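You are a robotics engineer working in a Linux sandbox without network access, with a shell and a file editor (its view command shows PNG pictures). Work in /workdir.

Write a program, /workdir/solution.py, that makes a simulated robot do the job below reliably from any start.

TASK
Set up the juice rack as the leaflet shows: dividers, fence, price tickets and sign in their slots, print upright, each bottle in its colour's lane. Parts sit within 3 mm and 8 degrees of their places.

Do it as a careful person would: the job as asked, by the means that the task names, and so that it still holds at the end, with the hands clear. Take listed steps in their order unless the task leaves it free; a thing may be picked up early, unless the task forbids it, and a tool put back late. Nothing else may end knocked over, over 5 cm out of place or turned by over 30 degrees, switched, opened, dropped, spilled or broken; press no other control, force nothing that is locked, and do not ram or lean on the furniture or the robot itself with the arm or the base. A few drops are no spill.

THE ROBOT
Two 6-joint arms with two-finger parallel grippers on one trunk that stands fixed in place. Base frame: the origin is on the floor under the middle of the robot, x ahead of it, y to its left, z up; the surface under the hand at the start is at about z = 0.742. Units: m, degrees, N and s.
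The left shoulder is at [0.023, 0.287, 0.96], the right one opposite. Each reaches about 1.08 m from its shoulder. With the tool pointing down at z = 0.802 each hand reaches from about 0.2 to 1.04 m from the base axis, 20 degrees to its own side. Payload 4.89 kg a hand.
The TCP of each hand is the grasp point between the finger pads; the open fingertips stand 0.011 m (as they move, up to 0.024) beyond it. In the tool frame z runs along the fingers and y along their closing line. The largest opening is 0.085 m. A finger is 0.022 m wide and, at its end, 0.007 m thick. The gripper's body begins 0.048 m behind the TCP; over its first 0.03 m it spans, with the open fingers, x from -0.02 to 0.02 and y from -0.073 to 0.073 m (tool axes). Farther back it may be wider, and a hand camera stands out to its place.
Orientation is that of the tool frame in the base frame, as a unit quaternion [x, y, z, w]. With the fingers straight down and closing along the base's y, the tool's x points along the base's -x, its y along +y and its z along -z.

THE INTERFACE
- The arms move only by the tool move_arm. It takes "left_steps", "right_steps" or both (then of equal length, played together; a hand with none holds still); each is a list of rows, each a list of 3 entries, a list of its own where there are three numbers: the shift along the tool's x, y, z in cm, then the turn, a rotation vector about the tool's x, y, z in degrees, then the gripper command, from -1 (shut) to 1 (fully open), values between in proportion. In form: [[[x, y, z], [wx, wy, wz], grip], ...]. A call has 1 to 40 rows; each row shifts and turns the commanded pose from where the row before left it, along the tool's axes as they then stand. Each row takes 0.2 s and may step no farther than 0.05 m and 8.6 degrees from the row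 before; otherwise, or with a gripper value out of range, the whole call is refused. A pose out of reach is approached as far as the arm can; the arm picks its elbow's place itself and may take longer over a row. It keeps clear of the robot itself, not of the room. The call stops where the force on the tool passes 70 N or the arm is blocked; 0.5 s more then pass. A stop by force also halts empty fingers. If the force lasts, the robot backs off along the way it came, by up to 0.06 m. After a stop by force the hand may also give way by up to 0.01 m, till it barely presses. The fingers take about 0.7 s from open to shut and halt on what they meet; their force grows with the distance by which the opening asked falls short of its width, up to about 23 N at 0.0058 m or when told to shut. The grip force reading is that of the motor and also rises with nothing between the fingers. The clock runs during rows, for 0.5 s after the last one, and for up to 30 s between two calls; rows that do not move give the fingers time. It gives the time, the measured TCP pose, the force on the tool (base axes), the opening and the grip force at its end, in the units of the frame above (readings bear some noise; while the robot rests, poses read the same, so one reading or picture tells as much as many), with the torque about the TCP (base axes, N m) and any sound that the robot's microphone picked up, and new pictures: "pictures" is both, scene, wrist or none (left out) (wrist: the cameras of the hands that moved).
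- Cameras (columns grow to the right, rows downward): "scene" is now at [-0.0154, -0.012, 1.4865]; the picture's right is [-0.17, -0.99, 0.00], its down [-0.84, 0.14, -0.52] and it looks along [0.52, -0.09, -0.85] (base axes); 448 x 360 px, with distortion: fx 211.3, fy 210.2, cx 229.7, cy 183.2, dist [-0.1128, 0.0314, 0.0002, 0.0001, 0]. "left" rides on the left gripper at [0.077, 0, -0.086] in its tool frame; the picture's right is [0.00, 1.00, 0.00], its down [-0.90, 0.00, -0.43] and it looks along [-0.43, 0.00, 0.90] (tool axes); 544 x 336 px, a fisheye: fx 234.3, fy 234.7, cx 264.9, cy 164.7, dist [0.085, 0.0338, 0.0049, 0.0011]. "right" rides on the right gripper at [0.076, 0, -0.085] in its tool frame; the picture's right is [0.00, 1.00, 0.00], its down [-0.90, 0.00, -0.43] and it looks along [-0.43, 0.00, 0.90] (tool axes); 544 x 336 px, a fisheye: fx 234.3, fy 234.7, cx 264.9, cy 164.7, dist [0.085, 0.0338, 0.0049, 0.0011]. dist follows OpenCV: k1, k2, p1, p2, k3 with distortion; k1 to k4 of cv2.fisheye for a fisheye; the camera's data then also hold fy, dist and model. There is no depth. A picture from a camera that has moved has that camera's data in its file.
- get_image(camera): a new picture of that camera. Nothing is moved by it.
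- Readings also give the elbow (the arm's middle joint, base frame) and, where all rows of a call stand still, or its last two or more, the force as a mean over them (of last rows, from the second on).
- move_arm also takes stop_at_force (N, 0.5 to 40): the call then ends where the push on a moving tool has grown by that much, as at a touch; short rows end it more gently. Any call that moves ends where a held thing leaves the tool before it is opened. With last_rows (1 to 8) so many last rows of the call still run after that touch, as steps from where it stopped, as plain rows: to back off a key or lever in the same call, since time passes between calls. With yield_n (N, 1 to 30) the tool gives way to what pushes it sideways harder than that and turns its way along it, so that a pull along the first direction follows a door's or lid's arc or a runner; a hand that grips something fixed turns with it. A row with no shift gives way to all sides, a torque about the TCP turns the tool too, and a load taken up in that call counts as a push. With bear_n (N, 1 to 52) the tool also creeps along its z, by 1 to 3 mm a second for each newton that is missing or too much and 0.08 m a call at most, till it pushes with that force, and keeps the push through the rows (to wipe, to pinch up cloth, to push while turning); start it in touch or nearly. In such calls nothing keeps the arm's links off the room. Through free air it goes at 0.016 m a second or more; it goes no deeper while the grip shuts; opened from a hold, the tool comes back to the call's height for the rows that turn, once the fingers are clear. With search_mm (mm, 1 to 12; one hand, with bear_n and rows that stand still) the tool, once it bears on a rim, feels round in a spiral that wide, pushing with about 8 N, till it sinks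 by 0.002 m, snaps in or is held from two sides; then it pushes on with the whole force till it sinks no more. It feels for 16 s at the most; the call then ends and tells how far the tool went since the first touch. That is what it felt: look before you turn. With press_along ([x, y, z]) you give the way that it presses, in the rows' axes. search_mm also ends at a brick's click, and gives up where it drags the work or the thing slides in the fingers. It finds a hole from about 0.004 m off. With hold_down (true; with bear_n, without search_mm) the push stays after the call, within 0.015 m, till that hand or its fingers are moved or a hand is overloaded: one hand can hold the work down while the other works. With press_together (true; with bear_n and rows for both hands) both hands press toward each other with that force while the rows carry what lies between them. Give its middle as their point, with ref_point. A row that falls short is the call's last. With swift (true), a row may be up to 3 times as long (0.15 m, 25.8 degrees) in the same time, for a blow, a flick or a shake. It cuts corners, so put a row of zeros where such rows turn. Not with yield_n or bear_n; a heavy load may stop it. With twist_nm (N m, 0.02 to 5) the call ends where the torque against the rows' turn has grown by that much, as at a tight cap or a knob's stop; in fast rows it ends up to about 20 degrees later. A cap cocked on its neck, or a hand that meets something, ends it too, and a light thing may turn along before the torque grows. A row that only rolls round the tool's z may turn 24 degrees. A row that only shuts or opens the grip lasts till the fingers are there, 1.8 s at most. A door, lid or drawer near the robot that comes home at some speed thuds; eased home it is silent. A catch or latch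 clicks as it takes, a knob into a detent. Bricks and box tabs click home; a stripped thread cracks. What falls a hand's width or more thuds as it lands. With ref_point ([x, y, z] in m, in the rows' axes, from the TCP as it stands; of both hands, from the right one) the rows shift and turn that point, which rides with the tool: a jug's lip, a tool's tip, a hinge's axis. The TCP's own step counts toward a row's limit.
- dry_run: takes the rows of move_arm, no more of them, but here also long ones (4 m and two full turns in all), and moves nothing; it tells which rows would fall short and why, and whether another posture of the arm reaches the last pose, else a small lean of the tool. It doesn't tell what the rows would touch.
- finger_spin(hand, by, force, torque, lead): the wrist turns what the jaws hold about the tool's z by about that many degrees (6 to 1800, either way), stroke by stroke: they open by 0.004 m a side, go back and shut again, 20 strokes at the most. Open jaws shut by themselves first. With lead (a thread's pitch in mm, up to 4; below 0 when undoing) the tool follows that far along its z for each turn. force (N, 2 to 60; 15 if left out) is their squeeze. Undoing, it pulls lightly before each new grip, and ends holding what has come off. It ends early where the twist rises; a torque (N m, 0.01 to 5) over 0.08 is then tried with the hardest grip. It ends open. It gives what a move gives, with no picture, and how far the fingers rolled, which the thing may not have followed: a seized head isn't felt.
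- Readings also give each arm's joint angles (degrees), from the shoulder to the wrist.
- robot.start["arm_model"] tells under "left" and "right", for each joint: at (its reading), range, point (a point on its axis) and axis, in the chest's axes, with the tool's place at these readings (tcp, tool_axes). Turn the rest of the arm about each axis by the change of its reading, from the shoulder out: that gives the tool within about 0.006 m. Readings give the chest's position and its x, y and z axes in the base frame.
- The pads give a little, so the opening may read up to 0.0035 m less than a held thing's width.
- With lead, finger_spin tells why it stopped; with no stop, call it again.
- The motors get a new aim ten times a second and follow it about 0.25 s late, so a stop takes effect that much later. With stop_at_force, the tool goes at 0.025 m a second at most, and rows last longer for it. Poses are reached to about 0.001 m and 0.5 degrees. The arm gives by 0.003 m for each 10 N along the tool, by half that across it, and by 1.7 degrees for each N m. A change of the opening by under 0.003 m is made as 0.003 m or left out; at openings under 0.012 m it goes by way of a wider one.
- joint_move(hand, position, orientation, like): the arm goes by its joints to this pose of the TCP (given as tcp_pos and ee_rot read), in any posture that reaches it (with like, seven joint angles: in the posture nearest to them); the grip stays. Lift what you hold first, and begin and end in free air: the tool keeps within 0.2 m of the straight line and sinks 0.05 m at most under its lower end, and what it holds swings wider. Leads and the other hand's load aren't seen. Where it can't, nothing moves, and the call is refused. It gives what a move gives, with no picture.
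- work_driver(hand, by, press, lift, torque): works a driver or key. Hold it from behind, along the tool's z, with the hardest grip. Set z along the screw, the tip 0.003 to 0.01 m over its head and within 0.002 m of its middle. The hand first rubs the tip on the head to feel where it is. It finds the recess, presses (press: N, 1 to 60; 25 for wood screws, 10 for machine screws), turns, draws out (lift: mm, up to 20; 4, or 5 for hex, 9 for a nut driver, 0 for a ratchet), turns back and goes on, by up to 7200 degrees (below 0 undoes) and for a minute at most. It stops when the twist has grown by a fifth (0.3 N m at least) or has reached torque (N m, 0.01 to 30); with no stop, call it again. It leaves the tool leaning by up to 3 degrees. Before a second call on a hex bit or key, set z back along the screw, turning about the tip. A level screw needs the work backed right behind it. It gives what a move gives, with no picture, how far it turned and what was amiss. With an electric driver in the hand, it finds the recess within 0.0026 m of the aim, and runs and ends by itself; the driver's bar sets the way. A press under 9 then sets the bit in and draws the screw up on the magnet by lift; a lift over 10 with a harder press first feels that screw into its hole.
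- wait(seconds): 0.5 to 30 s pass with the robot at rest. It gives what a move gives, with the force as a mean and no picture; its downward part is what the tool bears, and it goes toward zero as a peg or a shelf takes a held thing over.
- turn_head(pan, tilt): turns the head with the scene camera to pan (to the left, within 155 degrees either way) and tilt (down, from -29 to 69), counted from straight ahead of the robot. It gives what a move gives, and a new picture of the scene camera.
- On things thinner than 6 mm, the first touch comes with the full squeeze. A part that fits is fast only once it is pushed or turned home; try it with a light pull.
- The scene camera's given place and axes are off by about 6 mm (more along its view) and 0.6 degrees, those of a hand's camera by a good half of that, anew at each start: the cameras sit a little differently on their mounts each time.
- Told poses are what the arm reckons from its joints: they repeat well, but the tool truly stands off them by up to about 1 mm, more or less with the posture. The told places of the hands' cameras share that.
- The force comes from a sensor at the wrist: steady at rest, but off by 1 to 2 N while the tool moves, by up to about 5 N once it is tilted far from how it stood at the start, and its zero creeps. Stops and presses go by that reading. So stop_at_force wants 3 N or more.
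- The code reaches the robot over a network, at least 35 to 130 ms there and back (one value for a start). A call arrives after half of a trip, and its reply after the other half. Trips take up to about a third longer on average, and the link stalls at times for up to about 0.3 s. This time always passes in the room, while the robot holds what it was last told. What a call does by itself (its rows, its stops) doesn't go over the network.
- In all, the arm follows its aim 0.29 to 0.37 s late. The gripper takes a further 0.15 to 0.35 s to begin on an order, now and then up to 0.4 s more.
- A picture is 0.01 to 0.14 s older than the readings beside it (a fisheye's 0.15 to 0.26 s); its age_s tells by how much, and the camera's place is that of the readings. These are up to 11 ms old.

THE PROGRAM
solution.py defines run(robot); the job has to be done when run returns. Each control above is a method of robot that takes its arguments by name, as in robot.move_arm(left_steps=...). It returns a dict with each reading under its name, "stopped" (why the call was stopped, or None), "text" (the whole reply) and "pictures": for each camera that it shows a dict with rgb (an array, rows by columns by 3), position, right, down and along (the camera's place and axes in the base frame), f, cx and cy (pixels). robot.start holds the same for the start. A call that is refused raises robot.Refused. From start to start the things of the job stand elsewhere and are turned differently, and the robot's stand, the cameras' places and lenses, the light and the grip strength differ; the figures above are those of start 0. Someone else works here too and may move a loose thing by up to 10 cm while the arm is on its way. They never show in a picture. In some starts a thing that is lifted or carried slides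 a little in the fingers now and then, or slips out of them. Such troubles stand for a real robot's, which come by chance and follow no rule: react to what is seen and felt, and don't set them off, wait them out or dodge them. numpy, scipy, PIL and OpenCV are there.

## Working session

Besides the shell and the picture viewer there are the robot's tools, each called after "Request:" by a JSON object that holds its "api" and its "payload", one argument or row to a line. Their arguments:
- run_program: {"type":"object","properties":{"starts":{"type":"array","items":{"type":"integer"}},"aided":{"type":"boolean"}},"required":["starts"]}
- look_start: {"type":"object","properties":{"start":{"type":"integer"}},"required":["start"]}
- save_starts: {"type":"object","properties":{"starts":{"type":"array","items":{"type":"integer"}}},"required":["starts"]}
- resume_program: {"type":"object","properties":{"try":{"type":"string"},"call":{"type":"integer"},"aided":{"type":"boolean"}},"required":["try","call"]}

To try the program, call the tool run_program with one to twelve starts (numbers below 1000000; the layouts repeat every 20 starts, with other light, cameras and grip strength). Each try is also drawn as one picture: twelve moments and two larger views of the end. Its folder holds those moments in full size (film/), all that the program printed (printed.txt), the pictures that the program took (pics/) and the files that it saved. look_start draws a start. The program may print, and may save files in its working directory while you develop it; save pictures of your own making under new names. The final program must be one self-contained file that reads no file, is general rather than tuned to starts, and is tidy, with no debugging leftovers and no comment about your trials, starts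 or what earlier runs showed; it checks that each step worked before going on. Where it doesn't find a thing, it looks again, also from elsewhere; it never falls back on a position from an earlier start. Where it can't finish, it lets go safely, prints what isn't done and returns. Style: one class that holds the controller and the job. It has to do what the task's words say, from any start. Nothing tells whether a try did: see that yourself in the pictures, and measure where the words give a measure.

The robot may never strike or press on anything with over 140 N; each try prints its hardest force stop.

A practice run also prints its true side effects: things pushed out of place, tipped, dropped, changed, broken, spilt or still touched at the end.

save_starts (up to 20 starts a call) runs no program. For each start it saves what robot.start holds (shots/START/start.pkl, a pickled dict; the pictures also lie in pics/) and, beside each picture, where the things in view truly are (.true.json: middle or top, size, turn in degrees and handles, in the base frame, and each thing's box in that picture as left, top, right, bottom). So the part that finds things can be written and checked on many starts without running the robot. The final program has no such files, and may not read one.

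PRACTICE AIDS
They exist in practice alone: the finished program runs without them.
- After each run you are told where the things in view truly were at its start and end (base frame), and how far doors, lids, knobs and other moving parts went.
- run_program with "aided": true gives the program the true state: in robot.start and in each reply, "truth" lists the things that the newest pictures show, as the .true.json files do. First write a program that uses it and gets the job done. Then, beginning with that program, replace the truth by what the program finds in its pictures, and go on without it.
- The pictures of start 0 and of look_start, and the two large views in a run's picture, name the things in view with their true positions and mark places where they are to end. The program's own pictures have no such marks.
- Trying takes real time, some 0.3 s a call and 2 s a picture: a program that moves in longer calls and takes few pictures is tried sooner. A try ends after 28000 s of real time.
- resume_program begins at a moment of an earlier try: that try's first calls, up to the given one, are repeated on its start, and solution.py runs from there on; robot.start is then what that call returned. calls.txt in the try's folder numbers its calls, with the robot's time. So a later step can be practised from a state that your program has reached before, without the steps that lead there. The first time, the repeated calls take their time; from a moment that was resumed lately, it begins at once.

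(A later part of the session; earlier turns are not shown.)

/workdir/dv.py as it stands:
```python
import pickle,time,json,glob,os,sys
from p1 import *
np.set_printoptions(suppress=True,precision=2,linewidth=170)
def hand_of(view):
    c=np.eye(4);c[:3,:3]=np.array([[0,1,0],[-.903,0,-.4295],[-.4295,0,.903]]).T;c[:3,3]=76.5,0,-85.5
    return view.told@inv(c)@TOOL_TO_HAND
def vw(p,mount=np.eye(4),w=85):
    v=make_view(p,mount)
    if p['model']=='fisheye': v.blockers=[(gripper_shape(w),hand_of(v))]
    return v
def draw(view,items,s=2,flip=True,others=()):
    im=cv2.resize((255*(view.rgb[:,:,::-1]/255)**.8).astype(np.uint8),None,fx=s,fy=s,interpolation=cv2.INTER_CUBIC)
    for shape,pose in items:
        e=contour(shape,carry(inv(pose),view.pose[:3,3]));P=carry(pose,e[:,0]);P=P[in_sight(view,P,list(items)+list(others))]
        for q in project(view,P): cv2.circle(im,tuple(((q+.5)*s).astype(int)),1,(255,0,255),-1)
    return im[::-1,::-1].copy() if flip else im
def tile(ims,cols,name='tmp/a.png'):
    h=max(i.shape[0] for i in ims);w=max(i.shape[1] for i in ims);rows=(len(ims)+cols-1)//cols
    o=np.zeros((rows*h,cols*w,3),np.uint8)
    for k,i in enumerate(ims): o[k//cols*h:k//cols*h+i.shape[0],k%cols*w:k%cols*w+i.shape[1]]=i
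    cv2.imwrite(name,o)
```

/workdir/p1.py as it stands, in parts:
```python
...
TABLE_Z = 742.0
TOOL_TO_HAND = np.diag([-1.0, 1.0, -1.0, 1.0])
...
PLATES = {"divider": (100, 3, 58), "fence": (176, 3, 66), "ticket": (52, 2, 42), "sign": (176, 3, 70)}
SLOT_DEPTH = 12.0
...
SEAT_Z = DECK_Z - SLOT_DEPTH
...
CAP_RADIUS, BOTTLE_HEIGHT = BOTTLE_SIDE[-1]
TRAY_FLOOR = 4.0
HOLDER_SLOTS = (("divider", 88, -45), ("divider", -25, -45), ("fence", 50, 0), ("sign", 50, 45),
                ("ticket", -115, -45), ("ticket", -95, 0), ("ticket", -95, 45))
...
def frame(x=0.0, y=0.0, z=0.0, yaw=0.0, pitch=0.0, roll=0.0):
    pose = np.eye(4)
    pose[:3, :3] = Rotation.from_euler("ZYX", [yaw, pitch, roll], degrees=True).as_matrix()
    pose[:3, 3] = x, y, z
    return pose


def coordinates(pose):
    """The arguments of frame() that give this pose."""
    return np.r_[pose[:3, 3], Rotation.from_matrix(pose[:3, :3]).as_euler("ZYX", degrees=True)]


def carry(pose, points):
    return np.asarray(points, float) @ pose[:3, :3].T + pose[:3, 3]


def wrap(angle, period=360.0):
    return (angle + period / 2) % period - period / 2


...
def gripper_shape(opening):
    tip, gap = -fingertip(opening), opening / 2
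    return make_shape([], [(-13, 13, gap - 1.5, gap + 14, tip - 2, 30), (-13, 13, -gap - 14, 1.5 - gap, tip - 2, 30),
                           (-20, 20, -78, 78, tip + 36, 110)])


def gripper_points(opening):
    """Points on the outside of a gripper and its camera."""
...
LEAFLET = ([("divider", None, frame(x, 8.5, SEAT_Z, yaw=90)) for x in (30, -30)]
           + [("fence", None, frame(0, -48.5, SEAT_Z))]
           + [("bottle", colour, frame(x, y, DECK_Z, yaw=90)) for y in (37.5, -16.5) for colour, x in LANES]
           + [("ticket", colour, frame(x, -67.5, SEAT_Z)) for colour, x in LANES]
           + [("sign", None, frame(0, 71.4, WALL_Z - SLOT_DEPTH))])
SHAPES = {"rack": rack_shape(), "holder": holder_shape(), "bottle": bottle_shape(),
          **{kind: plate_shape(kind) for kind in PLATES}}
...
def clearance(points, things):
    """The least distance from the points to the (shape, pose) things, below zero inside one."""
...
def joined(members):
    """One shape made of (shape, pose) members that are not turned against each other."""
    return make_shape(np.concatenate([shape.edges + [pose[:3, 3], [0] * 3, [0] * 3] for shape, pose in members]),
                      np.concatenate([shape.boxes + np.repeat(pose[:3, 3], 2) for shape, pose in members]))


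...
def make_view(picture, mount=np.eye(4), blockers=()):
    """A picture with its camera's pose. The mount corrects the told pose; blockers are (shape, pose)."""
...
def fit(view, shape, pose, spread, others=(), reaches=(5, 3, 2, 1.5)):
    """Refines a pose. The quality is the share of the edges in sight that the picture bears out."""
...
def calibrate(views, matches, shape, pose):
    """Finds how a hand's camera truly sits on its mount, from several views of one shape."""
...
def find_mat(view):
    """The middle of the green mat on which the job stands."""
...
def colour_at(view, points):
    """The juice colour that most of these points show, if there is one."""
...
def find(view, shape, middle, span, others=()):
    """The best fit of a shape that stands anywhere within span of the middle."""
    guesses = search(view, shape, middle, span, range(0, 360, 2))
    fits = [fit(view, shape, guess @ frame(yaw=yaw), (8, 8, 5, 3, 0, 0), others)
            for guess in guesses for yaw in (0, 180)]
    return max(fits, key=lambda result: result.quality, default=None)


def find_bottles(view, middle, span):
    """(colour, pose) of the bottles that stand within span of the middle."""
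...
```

View /workdir/tmp/a.png

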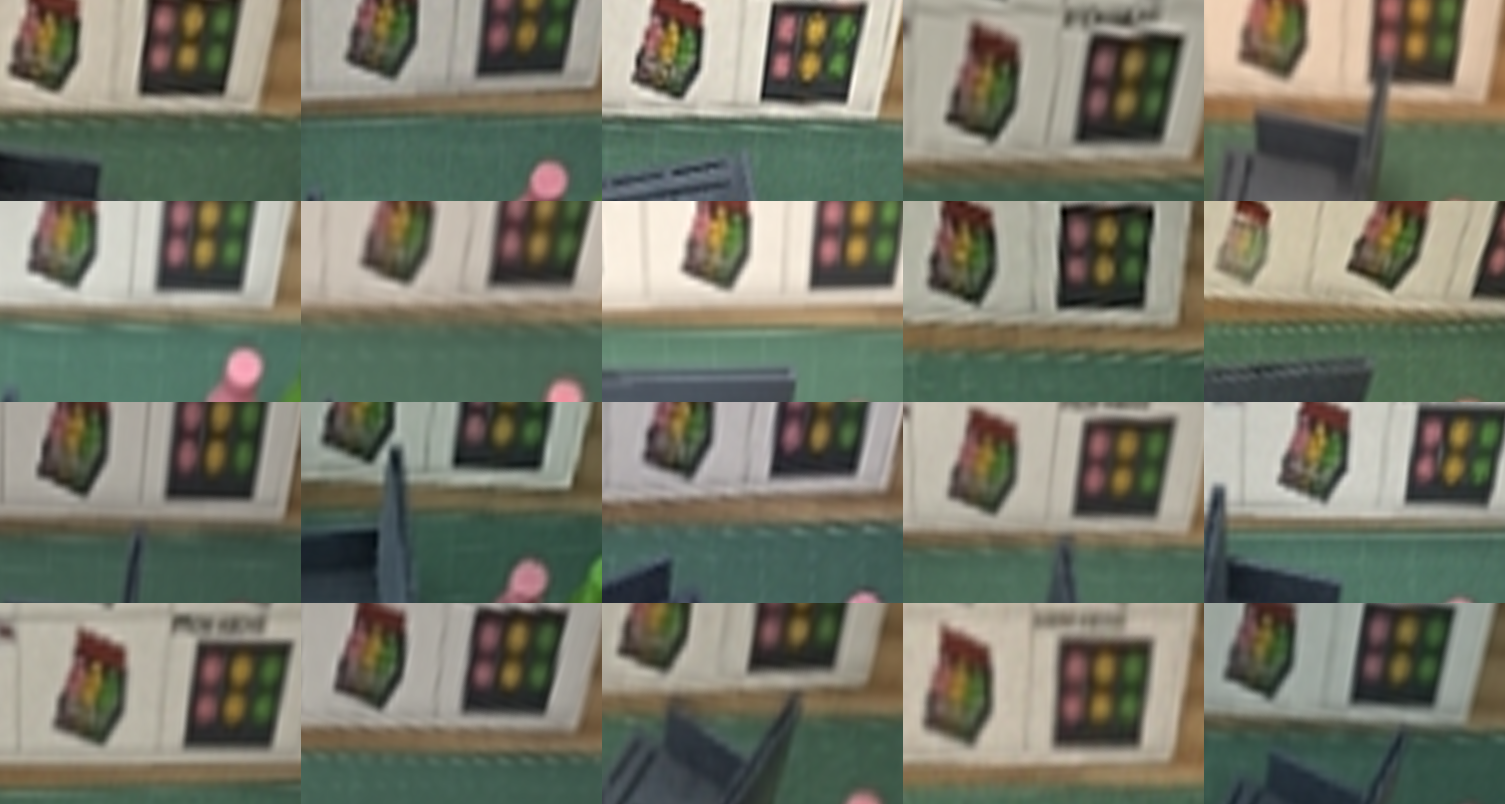

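```bash
cd /workdir; cat > p2.py <<'E'


# ---------------------------------------------------------------- the job

class JuiceRackJob:
    def __init__(self, robot):
        self.robot = robot
        self.reading = robot.start
        self.aim = {hand: self.hand_pose(hand) for hand in ("left", "right")}
        self.opening = {hand: 85.0 for hand in self.aim}
        self.mount = {hand: np.eye(4) for hand in self.aim}
        self.held = {hand: None for hand in self.aim}
        self.mat = self.rack = self.holder = None
        self.stock, self.placed = [], []

    # ------------------------------------------------------------ controller

    def hand_pose(self, hand):
        pose = frame(*np.array(self.reading[f"{hand}_tcp_pos"]) * 1000)
        pose[:3, :3] = Rotation.from_quat(self.reading[f"{hand}_ee_rot"]).as_matrix()
        return pose @ TOOL_TO_HAND

    def width(self, hand):
        return self.reading[f"{hand}_grip_width"] * 1000

    def move(self, hand, *goals, opening=None, pace=40.0, rest=0, **options):
        if opening is not None:
            self.opening[hand] = opening
        grip = float(np.clip(self.opening[hand] / 42.5 - 1, -1, 1))
        path = [self.aim[hand]]
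        for goal in goals:
            start = coordinates(path[-1])
            way = coordinates(goal) - start
            count = int(max(norm(way[:3]) / pace, abs(way[3:]).sum() / 8.0)) + 1
            path += [frame(*start + way * (i + 1) / count) for i in range(count)]
        path += path[-1:] * max(rest, len(path) == 1)
        steps = [TOOL_TO_HAND @ inv(a) @ b @ TOOL_TO_HAND for a, b in zip(path, path[1:])]
        rows = [[(step[:3, 3] / 10).tolist(), Rotation.from_matrix(step[:3, :3]).as_rotvec(degrees=True).tolist(), grip]
                for step in steps]
        for first in range(0, len(rows), 40):
            self.reading = self.robot.move_arm(**{f"{hand}_steps": rows[first:first + 40]}, **options)
            if self.reading["stopped"]:
                break
        error = coordinates(inv(path[-1]) @ self.hand_pose(hand))
        arrived = not self.reading["stopped"] and abs(error).max() < 2
        self.aim[hand] = path[-1] @ frame(*error * (0.25 if arrived else 1))
        return arrived

    def travel(self, hand, goal, **options):
        part = self.held[hand]
        level = TABLE_Z + 150 + (25 if part is None else -part.in_hand[2, 3])
        corners = [pose.copy() for pose in (self.aim[hand], goal)]
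        for pose in corners:
            pose[2, 3] = max(pose[2, 3], level)
        return self.move(hand, *corners, goal, **options)

    def park(self, hand):
        self.travel(hand, frame(self.mat[0] + 20, self.mat[1] + (330 if hand == "left" else -400), TABLE_Z + 290))

    def look(self, hand):
        pose, part = self.hand_pose(hand), self.held[hand]
        view = make_view(self.robot.get_image(camera=hand)["pictures"][hand], self.mount[hand],
                         [(gripper_shape(self.width(hand)), pose)])
        view.hand = pose
        return view

    def things(self, but=None):
        found = [(SHAPES["rack"], self.rack), (SHAPES["holder"], self.holder)]
        found += [(SHAPES[part.kind], part.pose) for part in self.stock if part is not but]
        found += [(SHAPES[part.kind], self.rack @ part.place) for part in self.placed if part is not but]
        found += [(SHAPES[part.kind], self.hand_pose(hand) @ part.in_hand)
                  for hand, part in self.held.items() if part is not None and part is not but]
        return [(shape, pose) for shape, pose in found if pose is not None]

    def vantage(self, hand, target, yaw, pitch, distance, aside=0.0):
        """Looks at a point from this far."""
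        goal = frame(*target, yaw=yaw, pitch=pitch) @ frame(77 - 0.3 * distance, aside, 0.95 * distance - 86)
        self.travel(hand, goal, opening=85, rest=3)
        return self.look(hand)

    def survey(self, hand, overview):
        shape, middle = SHAPES["rack"], self.rack[:3, 3] + (0, 0, 40)
        views = [overview] + [self.vantage(hand, middle, *stand) for stand in ((80, 15, 250, 60), (0, -15, 280, 0), (-80, 15, 250, -60))]
        fits = [find(view, shape, middle, 40) for view in views]
        result = calibrate(views, [f.match for f in fits], shape, self.rack)
        print('calib', hand, [round(float(f.quality), 2) for f in fits], coordinates(result.mount), coordinates(result.pose), result.quality)
        self.mount[hand], self.rack = result.mount, result.pose

    def holder_with_stock(self):
        return joined([(SHAPES["holder"], frame())] + [(SHAPES[p.kind], p.slot) for p in self.stock if p.kind in PLATES])

    def set_holder(self, pose):
        self.holder = pose
        for part in self.stock:
            if part.kind in PLATES:
                part.pose = pose @ part.slot

    def track_rack(self, view):
        f = fit(view, SHAPES["rack"], self.rack, (3, 3, 0.1, 1, 0, 0), self.things(), (3, 2, 1.5))
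        print('   rack', f.change[:4], round(f.quality, 2))
        if f.quality < 0.35:
            f = find(view, SHAPES["rack"], self.rack[:3, 3], 130)
            print('   RACK MOVED', coordinates(f.pose), f.quality)
            assert f.quality > 0.3
            self.rack = f.pose
            return False
        self.rack = f.pose
        return True

    def facing(self, pose):
        return pose if abs(coordinates(pose)[3]) <= 90 else pose @ frame(yaw=180)

    def do_plate(self, part):
        hand, shape = "left", SHAPES[part.kind]
        length, thick, height = PLATES[part.kind]
        def merit(grip):
            room = min(clearance(carry(part.pose @ frame(z=z) @ grip, gripper_points(14)), self.things(part)) for z in (0, 10, 20))
            return min(room, 8) - 0.03 * abs(grip[0, 3] - min(0, 62 - length / 2)) - 0.2 * grip[2, 3]
        deep = 14 if part.kind == "ticket" else 22
        grip = max((frame(x, 0, height + 24 - depth) for x in range(-35, 36, 5) for depth in (deep, 12)), key=merit)
        self.travel(hand, part.pose @ frame(z=34) @ grip, opening=14, rest=3)
        view = self.look(hand)
        f = fit(view, self.holder_with_stock(), self.holder, (3, 3, 0.1, 1, 0, 0), [(SHAPES["rack"], self.rack)], (3, 2, 1.5))
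        print(part.kind, part.colour, 'grip', grip[:3, 3], 'holder', f.change[:4], round(f.quality, 2))
        assert f.quality > 0.3
        self.set_holder(f.pose)
        self.move(hand, part.pose @ grip, pace=8, rest=1)
        self.move(hand, opening=0)
        part.in_hand = frame(*coordinates(inv(self.hand_pose(hand)) @ part.pose) * [1, 0, 1, 0, 1, 0])
        self.stock = [p for p in self.stock if p is not part]
        self.held[hand] = part
        self.move(hand, part.pose @ frame(z=20) @ grip, pace=7)
        flip = inv(self.rack @ part.place) @ self.facing(self.rack @ part.place)
        lean = 18 if part.kind == "ticket" else 0
        at = lambda depth, y=0: self.rack @ part.place @ frame(0, y, SLOT_DEPTH - depth, roll=lean) @ flip @ inv(part.in_hand)
        for _ in range(2):
            self.travel(hand, at(-130), rest=3, pace=30)
            if self.track_rack(self.look(hand)):
                break
        self.move(hand, at(-8), rest=3, pace=25)
        view = self.look(hand)
        assert self.track_rack(view)
        self.move(hand, at(-3), pace=3)
        ok = self.move(hand, at(3 if lean else 11.5), pace=1.2, rest=2, stop_at_force=5)
        print('   in', ok, coordinates(inv(flip) @ inv(self.rack @ part.place) @ self.hand_pose(hand) @ part.in_hand), self.reading['left_ft_force'])
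        if lean:
            self.move(hand, opening=8)
            self.look(hand)
            self.move(hand, at(3, 11.5), pace=1.5, rest=1)
            self.look(hand)
            self.move(hand, at(3, 10) @ frame(z=25), pace=6)
        else:
            self.move(hand, opening=14)
            self.move(hand, self.aim[hand] @ frame(z=30), pace=10)
        self.held[hand] = None
        self.placed.append(part)

    def do_bottle(self, part):
        hand, shape = "right", SHAPES["bottle"]
        yaw = coordinates(self.facing(self.rack @ part.place))[3]
        grip = frame(z=BOTTLE_HEIGHT + 7)
        part.pose = frame(*part.pose[:3, 3], yaw=yaw)
        self.travel(hand, part.pose @ frame(z=30) @ grip, opening=44, rest=3)
        f = fit(self.look(hand), shape, part.pose, (3, 3, 0.1, 0, 0, 0), self.things(part))
        print(part.kind, part.colour, f.change[:3], round(f.quality, 2))
        assert f.quality > 0.3
        part.pose = f.pose
        self.move(hand, part.pose @ grip, pace=8, rest=1)
        self.move(hand, opening=0)
        part.in_hand = frame(*coordinates(inv(self.hand_pose(hand)) @ part.pose) * [1, 0, 1, 0, 1, 0])
        self.stock = [p for p in self.stock if p is not part]
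        self.held[hand] = part
        flip = inv(self.rack @ part.place) @ self.facing(self.rack @ part.place)
        at = lambda z: self.rack @ part.place @ frame(z=z) @ flip @ inv(part.in_hand)
        for _ in range(2):
            self.travel(hand, at(134), rest=3, pace=30)
            if self.track_rack(self.look(hand)):
                break
        self.move(hand, at(8), pace=15, rest=3)
        view = self.look(hand)
        self.track_rack(view)
        f = fit(view, shape, view.hand @ part.in_hand, (3, 1, 3, 0, 2, 0.5), self.things(part))
        print('   in hand', f.change, round(f.quality, 2))
        ok = self.move(hand, at(-0.5), pace=1.5, rest=2, stop_at_force=5)
        print('   down', ok, coordinates(inv(flip) @ inv(self.rack @ part.place) @ self.hand_pose(hand) @ part.in_hand), self.reading['right_ft_force'])
        self.move(hand, opening=42)
        self.move(hand, self.aim[hand] @ frame(z=30), pace=10)
        self.held[hand] = None
        self.placed.append(part)

    def run(self):
        scene = make_view(self.robot.start["pictures"]["scene"])
        self.mat = find_mat(scene)
        x, y, _, yaw, _, _ = coordinates(find(scene, SHAPES["rack"], self.mat, 250).pose)
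        self.rack = frame(x, y, TABLE_Z, yaw)
        self.park("left")
        overview = self.vantage("right", self.mat + (0, -150, 0), 0, 15, 400)
        self.survey("right", overview)
        for colour, pose in find_bottles(overview, self.mat + (0, -150, 0), 250):
            pose[2, 3] = TABLE_Z + TRAY_FLOOR
            self.stock.append(SimpleNamespace(kind="bottle", colour=colour, pose=pose))
            print(colour, pose[:3, 3])
        self.park("right")
        overview = self.vantage("left", self.mat + (0, 150, 0), 60, 15, 360)
        self.survey("left", overview)
        self.stock += [SimpleNamespace(kind=kind, colour=None, slot=frame(x, y, SEAT_Z)) for kind, x, y in HOLDER_SLOTS]
        f = find(overview, self.holder_with_stock(), self.mat + (0, 150, 0), 200)
        print('holder', coordinates(f.pose), f.quality)
        self.set_holder(f.pose)
        for part in self.stock:
            if part.kind == "ticket":
                part.colour = colour_at(overview, carry(part.pose, [(x, 0, 41) for x in range(-20, 21, 4)]))
                print(part.colour)
        last = "left"
        for kind, colour, place in LEAFLET:
            part = next(p for p in self.stock if (p.kind, p.colour) == (kind, colour))
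            part.place = place
            hand = "right" if kind == "bottle" else "left"
            if hand != last:
                self.park(last)
            last = hand
            (self.do_bottle if kind == "bottle" else self.do_plate)(part)
        self.move("left", self.aim["left"] @ frame(z=40))
        for turn in (-40, 40):
            self.vantage("left", self.rack[:3, 3] + (0, 0, 60), np.clip(wrap(coordinates(self.rack)[3] + 90 + turn), -170, 110), 0, 290)
        self.park("left")


def run(robot):
    JuiceRackJob(robot).run()
E
cat > dbg.py <<'E'


import pickle as _pk, time as _tm
np.set_printoptions(suppress=True, precision=2, linewidth=170)
_run = run
class _Rec:
    def __init__(s, robot):
        s._r = robot; s.start = robot.start; s.Refused = robot.Refused; s.log = []; s.t0 = _tm.time()
        s._add('start', {}, robot.start)
    def _add(s, name, kw, r):
        r = dict(r); r['pictures'] = {c: {**p, 'rgb': cv2.imencode('.png', p['rgb'])[1]} for c, p in (r.get('pictures') or {}).items()}
        job = _job[0]; st = None
        if job is not None:
            st = _pk.dumps({k: v for k, v in vars(job).items() if k not in ('robot', 'reading')}) if name == 'get_image' else None
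        s.log.append((name, kw, r, st))
    def __getattr__(s, name):
        def call(**kw):
            r = getattr(s._r, name)(**kw); s._add(name, kw, r)
            if r.get('stopped'): note('STOP', r['stopped'][:110])
            for l in r['text'].split('\n'):
                if any(k in l for k in ('sound', 'heard', 'short')) : note('TEXT', l[:160])
            return r
        return call
_job = [None]; _rec = [None]; _notes = []
def note(*a):
    _notes.append(f'[{len(_rec[0].log)-1}] ' + ' '.join(str(round(float(x), 2)) if isinstance(x, (float, np.floating)) else str(x) for x in a))
_print = print
def print(*a):
    note(*a)
def run(robot):
    r = _rec[0] = _Rec(robot)
    try:
        _job[0] = JuiceRackJob(r); _job[0].run()
    finally:
        _pk.dump(r.log, open('log.pkl', 'wb')); open('notes.txt', 'w').write('\n'.join(_notes) + '\n'); _print('real', round(_tm.time() - r.t0), _notes[-1][:200])
E
cat p1.py p2.py dbg.py > solution.py; python3 -c "import solution"
```

```text
(no output)
```

Request:
{"api": "run_program", "payload": {
  "starts": [0],
  "aided": true
}}

```text
start 0: the program crashed; ended at 64 s after 27 calls; force stops 1, the hardest at 86 N; side effects: juice rack is still touched; picture: runs/005_start0/film.png
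truly, at the start (base frame, m): grey juice rack middle [0.497, -0.022, 0.804], turned -6.0 degrees; red sign middle [0.469, 0.215, 0.781], turned 0.0 degrees; clear fence middle [0.469, 0.17, 0.779], turned 0.0 degrees; white divider middle [0.507, 0.125, 0.775], turned 0.0 degrees; white divider middle [0.394, 0.125, 0.775], turned 0.0 degrees; pink price ticket middle [0.304, 0.125, 0.767], turned 0.0 degrees; yellow price ticket middle [0.324, 0.215, 0.767], turned 0.0 degrees; green price ticket middle [0.324, 0.17, 0.767], turned 0.0 degrees; pink juice bottle middle [0.458, -0.16, 0.803], turned -105.0 degrees; pink juice bottle middle [0.335, -0.23, 0.803], turned -96.0 degrees; yellow juice bottle middle [0.398, -0.228, 0.803], turned -88.0 degrees; yellow juice bottle middle [0.332, -0.164, 0.803], turned -62.0 degrees; green juice bottle middle [0.461, -0.225, 0.803], turned -71.0 degrees; green juice bottle middle [0.395, -0.162, 0.803], turned -79.0 degrees; grey parts holder middle [0.419, 0.17, 0.75], turned -90.0 degrees; silver foot middle [0.514, 0.295, 0.761], turned 90.0 degrees
truly, at the end (base frame, m): grey juice rack middle [0.497, -0.022, 0.804], turned -6.0 degrees; red sign middle [0.469, 0.215, 0.781], turned 0.0 degrees; clear fence middle [0.469, 0.17, 0.779], turned 0.0 degrees; white divider middle [0.506, 0.125, 0.775], turned 0.0 degrees; white divider middle [0.394, 0.125, 0.775], turned 0.0 degrees; pink price ticket middle [0.304, 0.125, 0.767], turned 0.0 degrees; yellow price ticket middle [0.324, 0.215, 0.767], turned 0.0 degrees; green price ticket middle [0.324, 0.17, 0.767], turned 0.0 degrees; pink juice bottle middle [0.458, -0.16, 0.803], turned -105.0 degrees; pink juice bottle middle [0.335, -0.23, 0.803], turned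 -96.0 degrees; yellow juice bottle middle [0.398, -0.228, 0.803], turned -88.0 degrees; yellow juice bottle middle [0.332, -0.164, 0.803], turned -62.0 degrees; green juice bottle middle [0.461, -0.225, 0.803], turned -71.0 degrees; green juice bottle middle [0.395, -0.162, 0.803], turned -79.0 degrees; grey parts holder middle [0.419, 0.17, 0.75], turned -90.0 degrees; rack leaflet middle [0.779, -0.026, 0.873], turned -91.0 degrees
real 101 [27]    RACK MOVED [497.16 -21.12 742.36  -6.42   0.     0.  ] 0.84
Traceback (most recent call last):
  File "solution.py", line 696, in run
    _job[0] = JuiceRackJob(r); _job[0].run()
                               ~~~~~~~~~~~^^
  File "solution.py", line 655, in run
    (self.do_bottle if kind == "bottle" else self.do_plate)(part)
    ~~~~~~~~~~~~~~~~~~~~~~~~~~~~~~~~~~~~~~~~~~~~~~~~~~~~~~~^^^^^^
  File "solution.py", line 575, in do_plate
    assert self.track_rack(view)
           ~~~~~~~~~~~~~~~^^^^^^
AssertionError
```

```bash
cd /workdir; cat >> dv.py <<'E'
def rundir(n): return glob.glob(f'/workdir/runs/{int(n):03d}_*')[0]
def load(n):
    L=pickle.load(open(rundir(n)+'/log.pkl','rb'))
    for e in L:
        for p in e[2]['pictures'].values(): p['rgb']=cv2.imdecode(p['rgb'],1)
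    return L
def hp(r,h):
    pose=frame(*np.array(r[h+'_tcp_pos'])*1000);pose[:3,:3]=Rotation.from_quat(r[h+'_ee_rot']).as_matrix();return pose@TOOL_TO_HAND
def at(L,i):
    "view, state, reading of picture call i"
    st=SimpleNamespace(**pickle.loads(L[i][3]));h=L[i][1]['camera'];r=next(L[j][2] for j in range(i,-1,-1) if 'time' in L[j][2])
    if h=='scene': return make_view(L[i][2]['pictures'][h]),st,r
    v=make_view(L[i][2]['pictures'][h],st.mount[h],[(gripper_shape(r[h+'_grip_width']*1000),hp(r,h))]);v.hand=hp(r,h);v.h=h
    return v,st,r
def calls(L,a=0,b=10000):
    for i,(n,kw,r,_) in list(enumerate(L))[a:b]:
        if n=='move_arm':
            h='left' if 'left_steps' in kw else 'right'
            print(i,r['time'],h[0],len(kw[h+'_steps']),coordinates(hp(r,h)).round(1),'w',round(r[h+'_grip_width']*1000,1),r[h+'_grasp_force'],'F',r[h+'_ft_force'],(r['stopped'] or '')[:60])
        else: print(i,n,kw if n!='dry_run' else '')
def show(L,idx,cols=3,s=1.15,name='tmp/a.png'):
    ims=[]
    for i in idx:
        h,p=next(iter(L[i][2]['pictures'].items()));im=draw(make_view(p),[],s,h!='scene');cv2.putText(im,str(i),(5,20),0,.7,(0,255,255),2);ims.append(im)
    tile(ims,cols,name)
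E
cat runs/005_start0/notes.txt; python3 -c "
from dv import *
L=load(5);calls(L,17)"
```

```text
[9] calib right [0.81, 0.88, 0.89, 0.26] [ 1.59 -1.48 -9.65  0.16  0.04 -0.18] [497.02 -21.68 741.93  -6.41   0.     0.  ] 0.79
[9] yellow [ 332.16 -164.15  746.  ]
[9] yellow [ 397.47 -226.91  746.  ]
[9] pink [ 457.39 -159.25  746.  ]
[9] green [ 459.94 -224.64  746.  ]
[9] pink [ 334.99 -229.63  746.  ]
[9] green [ 394.76 -161.53  746.  ]
[18] calib left [0.8, 0.85, 0.84, 0.88] [ 3.54 -2.81 -2.6   0.02  0.13  0.05] [496.96 -21.36 741.93  -6.49   0.     0.  ] 0.78
[18] holder [418.6  170.72 741.28  -0.01   0.     0.  ] 0.82
[18] pink
[18] None
[18] None
[20] divider None grip [25.  0. 60.] holder [ 0.1   0.42  0.08 -0.09] 0.76
[24] STOP stopped in row 7 (left hand): the held thing left the tool; the commanded pose is now the measured one
[25]    rack [ 1.45 -1.38  0.06  0.36] 0.83
[26] STOP stopped in row 9 (left hand): the force on the tool passed its limit at 86 N (the readings are from after the 
[27]    rack [-1.29 -0.75  0.09 -0.37] 0.26
[27]    RACK MOVED [497.16 -21.12 742.36  -6.42   0.     0.  ] 0.84
17 43.8 l 19 [445.4 -73.4 927.9 -80.1  14.7   0.1] w 85.2 0.1 F [-0.2, 0.3, 0.3] 
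18 get_image {'camera': 'left'}
19 55.4 l 18 [530.6 126.3 839.   -0.2   0.    0.2] w 13.5 0.0 F [0.5, -0.1, 0.5] 
20 get_image {'camera': 'left'}
21 57.4 l 6 [531.2 126.1 805.2  -0.2   0.1   0.2] w 13.5 0.0 F [-0.2, 0.6, 0.4] 
22 58.7 l 1 [531.2 125.7 805.2  -0.1   0.    0. ] w 2.7 17.9 F [0.0, -1.3, 0.2] 
23 60.0 l 3 [532.4 125.6 825.5  -0.1   0.    0. ] w 2.7 18.2 F [0.4, 0.1, 0.1] 
24 61.8 l 20 [532.  116.3 952.4   7.5   0.2   0.1] w 0.0 18.0 F [0.1, 0.4, 0.0] stopped in row 7 (left hand): the held thing left the tool; 
25 get_image {'camera': 'left'}
26 64.3 l 13 [536.1  46.2 890.5  60.9  -0.5   0.1] w 0.0 12.9 F [-0.1, -2.0, 4.7] stopped in row 9 (left hand): the force on the tool passed i
27 get_image {'camera': 'left'}
```

```bash
cd /workdir; python3 -c "
from dv import *
L=load(5)
for i in range(20,27): print(i,[ (t['centre'],t['tilt']) for t in L[i][2].get('truth',[]) if 'divider' in t['name']])
print(L[24][2]['text'][:200]);print(L[26][2]['stopped']);print(L[24][2].keys())
show(L,[3,12,18,20,25,27])"
```

```text
20 [([0.507, 0.125, 0.775], 0), ([0.394, 0.125, 0.775], 0)]
21 [([0.507, 0.125, 0.775], 0), ([0.394, 0.125, 0.775], 0)]
22 [([0.507, 0.126, 0.775], 0), ([0.394, 0.125, 0.775], 0)]
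23 [([0.508, 0.126, 0.795], 0), ([0.394, 0.125, 0.775], 0)]
24 [([0.506, 0.125, 0.775], 0), ([0.394, 0.125, 0.775], 0)]
25 [([0.506, 0.125, 0.775], 0), ([0.394, 0.125, 0.775], 0)]
26 [([0.506, 0.125, 0.775], 0), ([0.394, 0.125, 0.775], 0)]
time: 61.8
left_tcp_pos: [0.532, 0.1163, 0.9524]
left_ee_rot: [-0.065, 0.998, 0.001, -0.002]
left_ft_force: [0.1, 0.4, 0.0]
left_moment: [-0.04, 0.02, 0.0]
left_grip_width: 0.0
left_grasp_force: 18.0

stopped in row 9 (left hand): the force on the tool passed its limit at 86 N (the readings are from after the stop); the commanded pose is now the measured one
dict_keys(['stopped', 'text', 'time', 'left_tcp_pos', 'left_ee_rot', 'left_ft_force', 'left_moment', 'left_grip_width', 'left_grasp_force', 'left_joint angles', 'left_elbow', 'right_tcp_pos', 'right_ee_rot', 'right_ft_force', 'right_moment', 'right_grip_width', 'right_grasp_force', 'right_joint angles', 'right_elbow', "left joints allow a turn about the tool's z of", 'chest position', 'chest axes', 'head pan, tilt', 'stopped in row 7 (left hand)', 'truth', 'pictures'])
```

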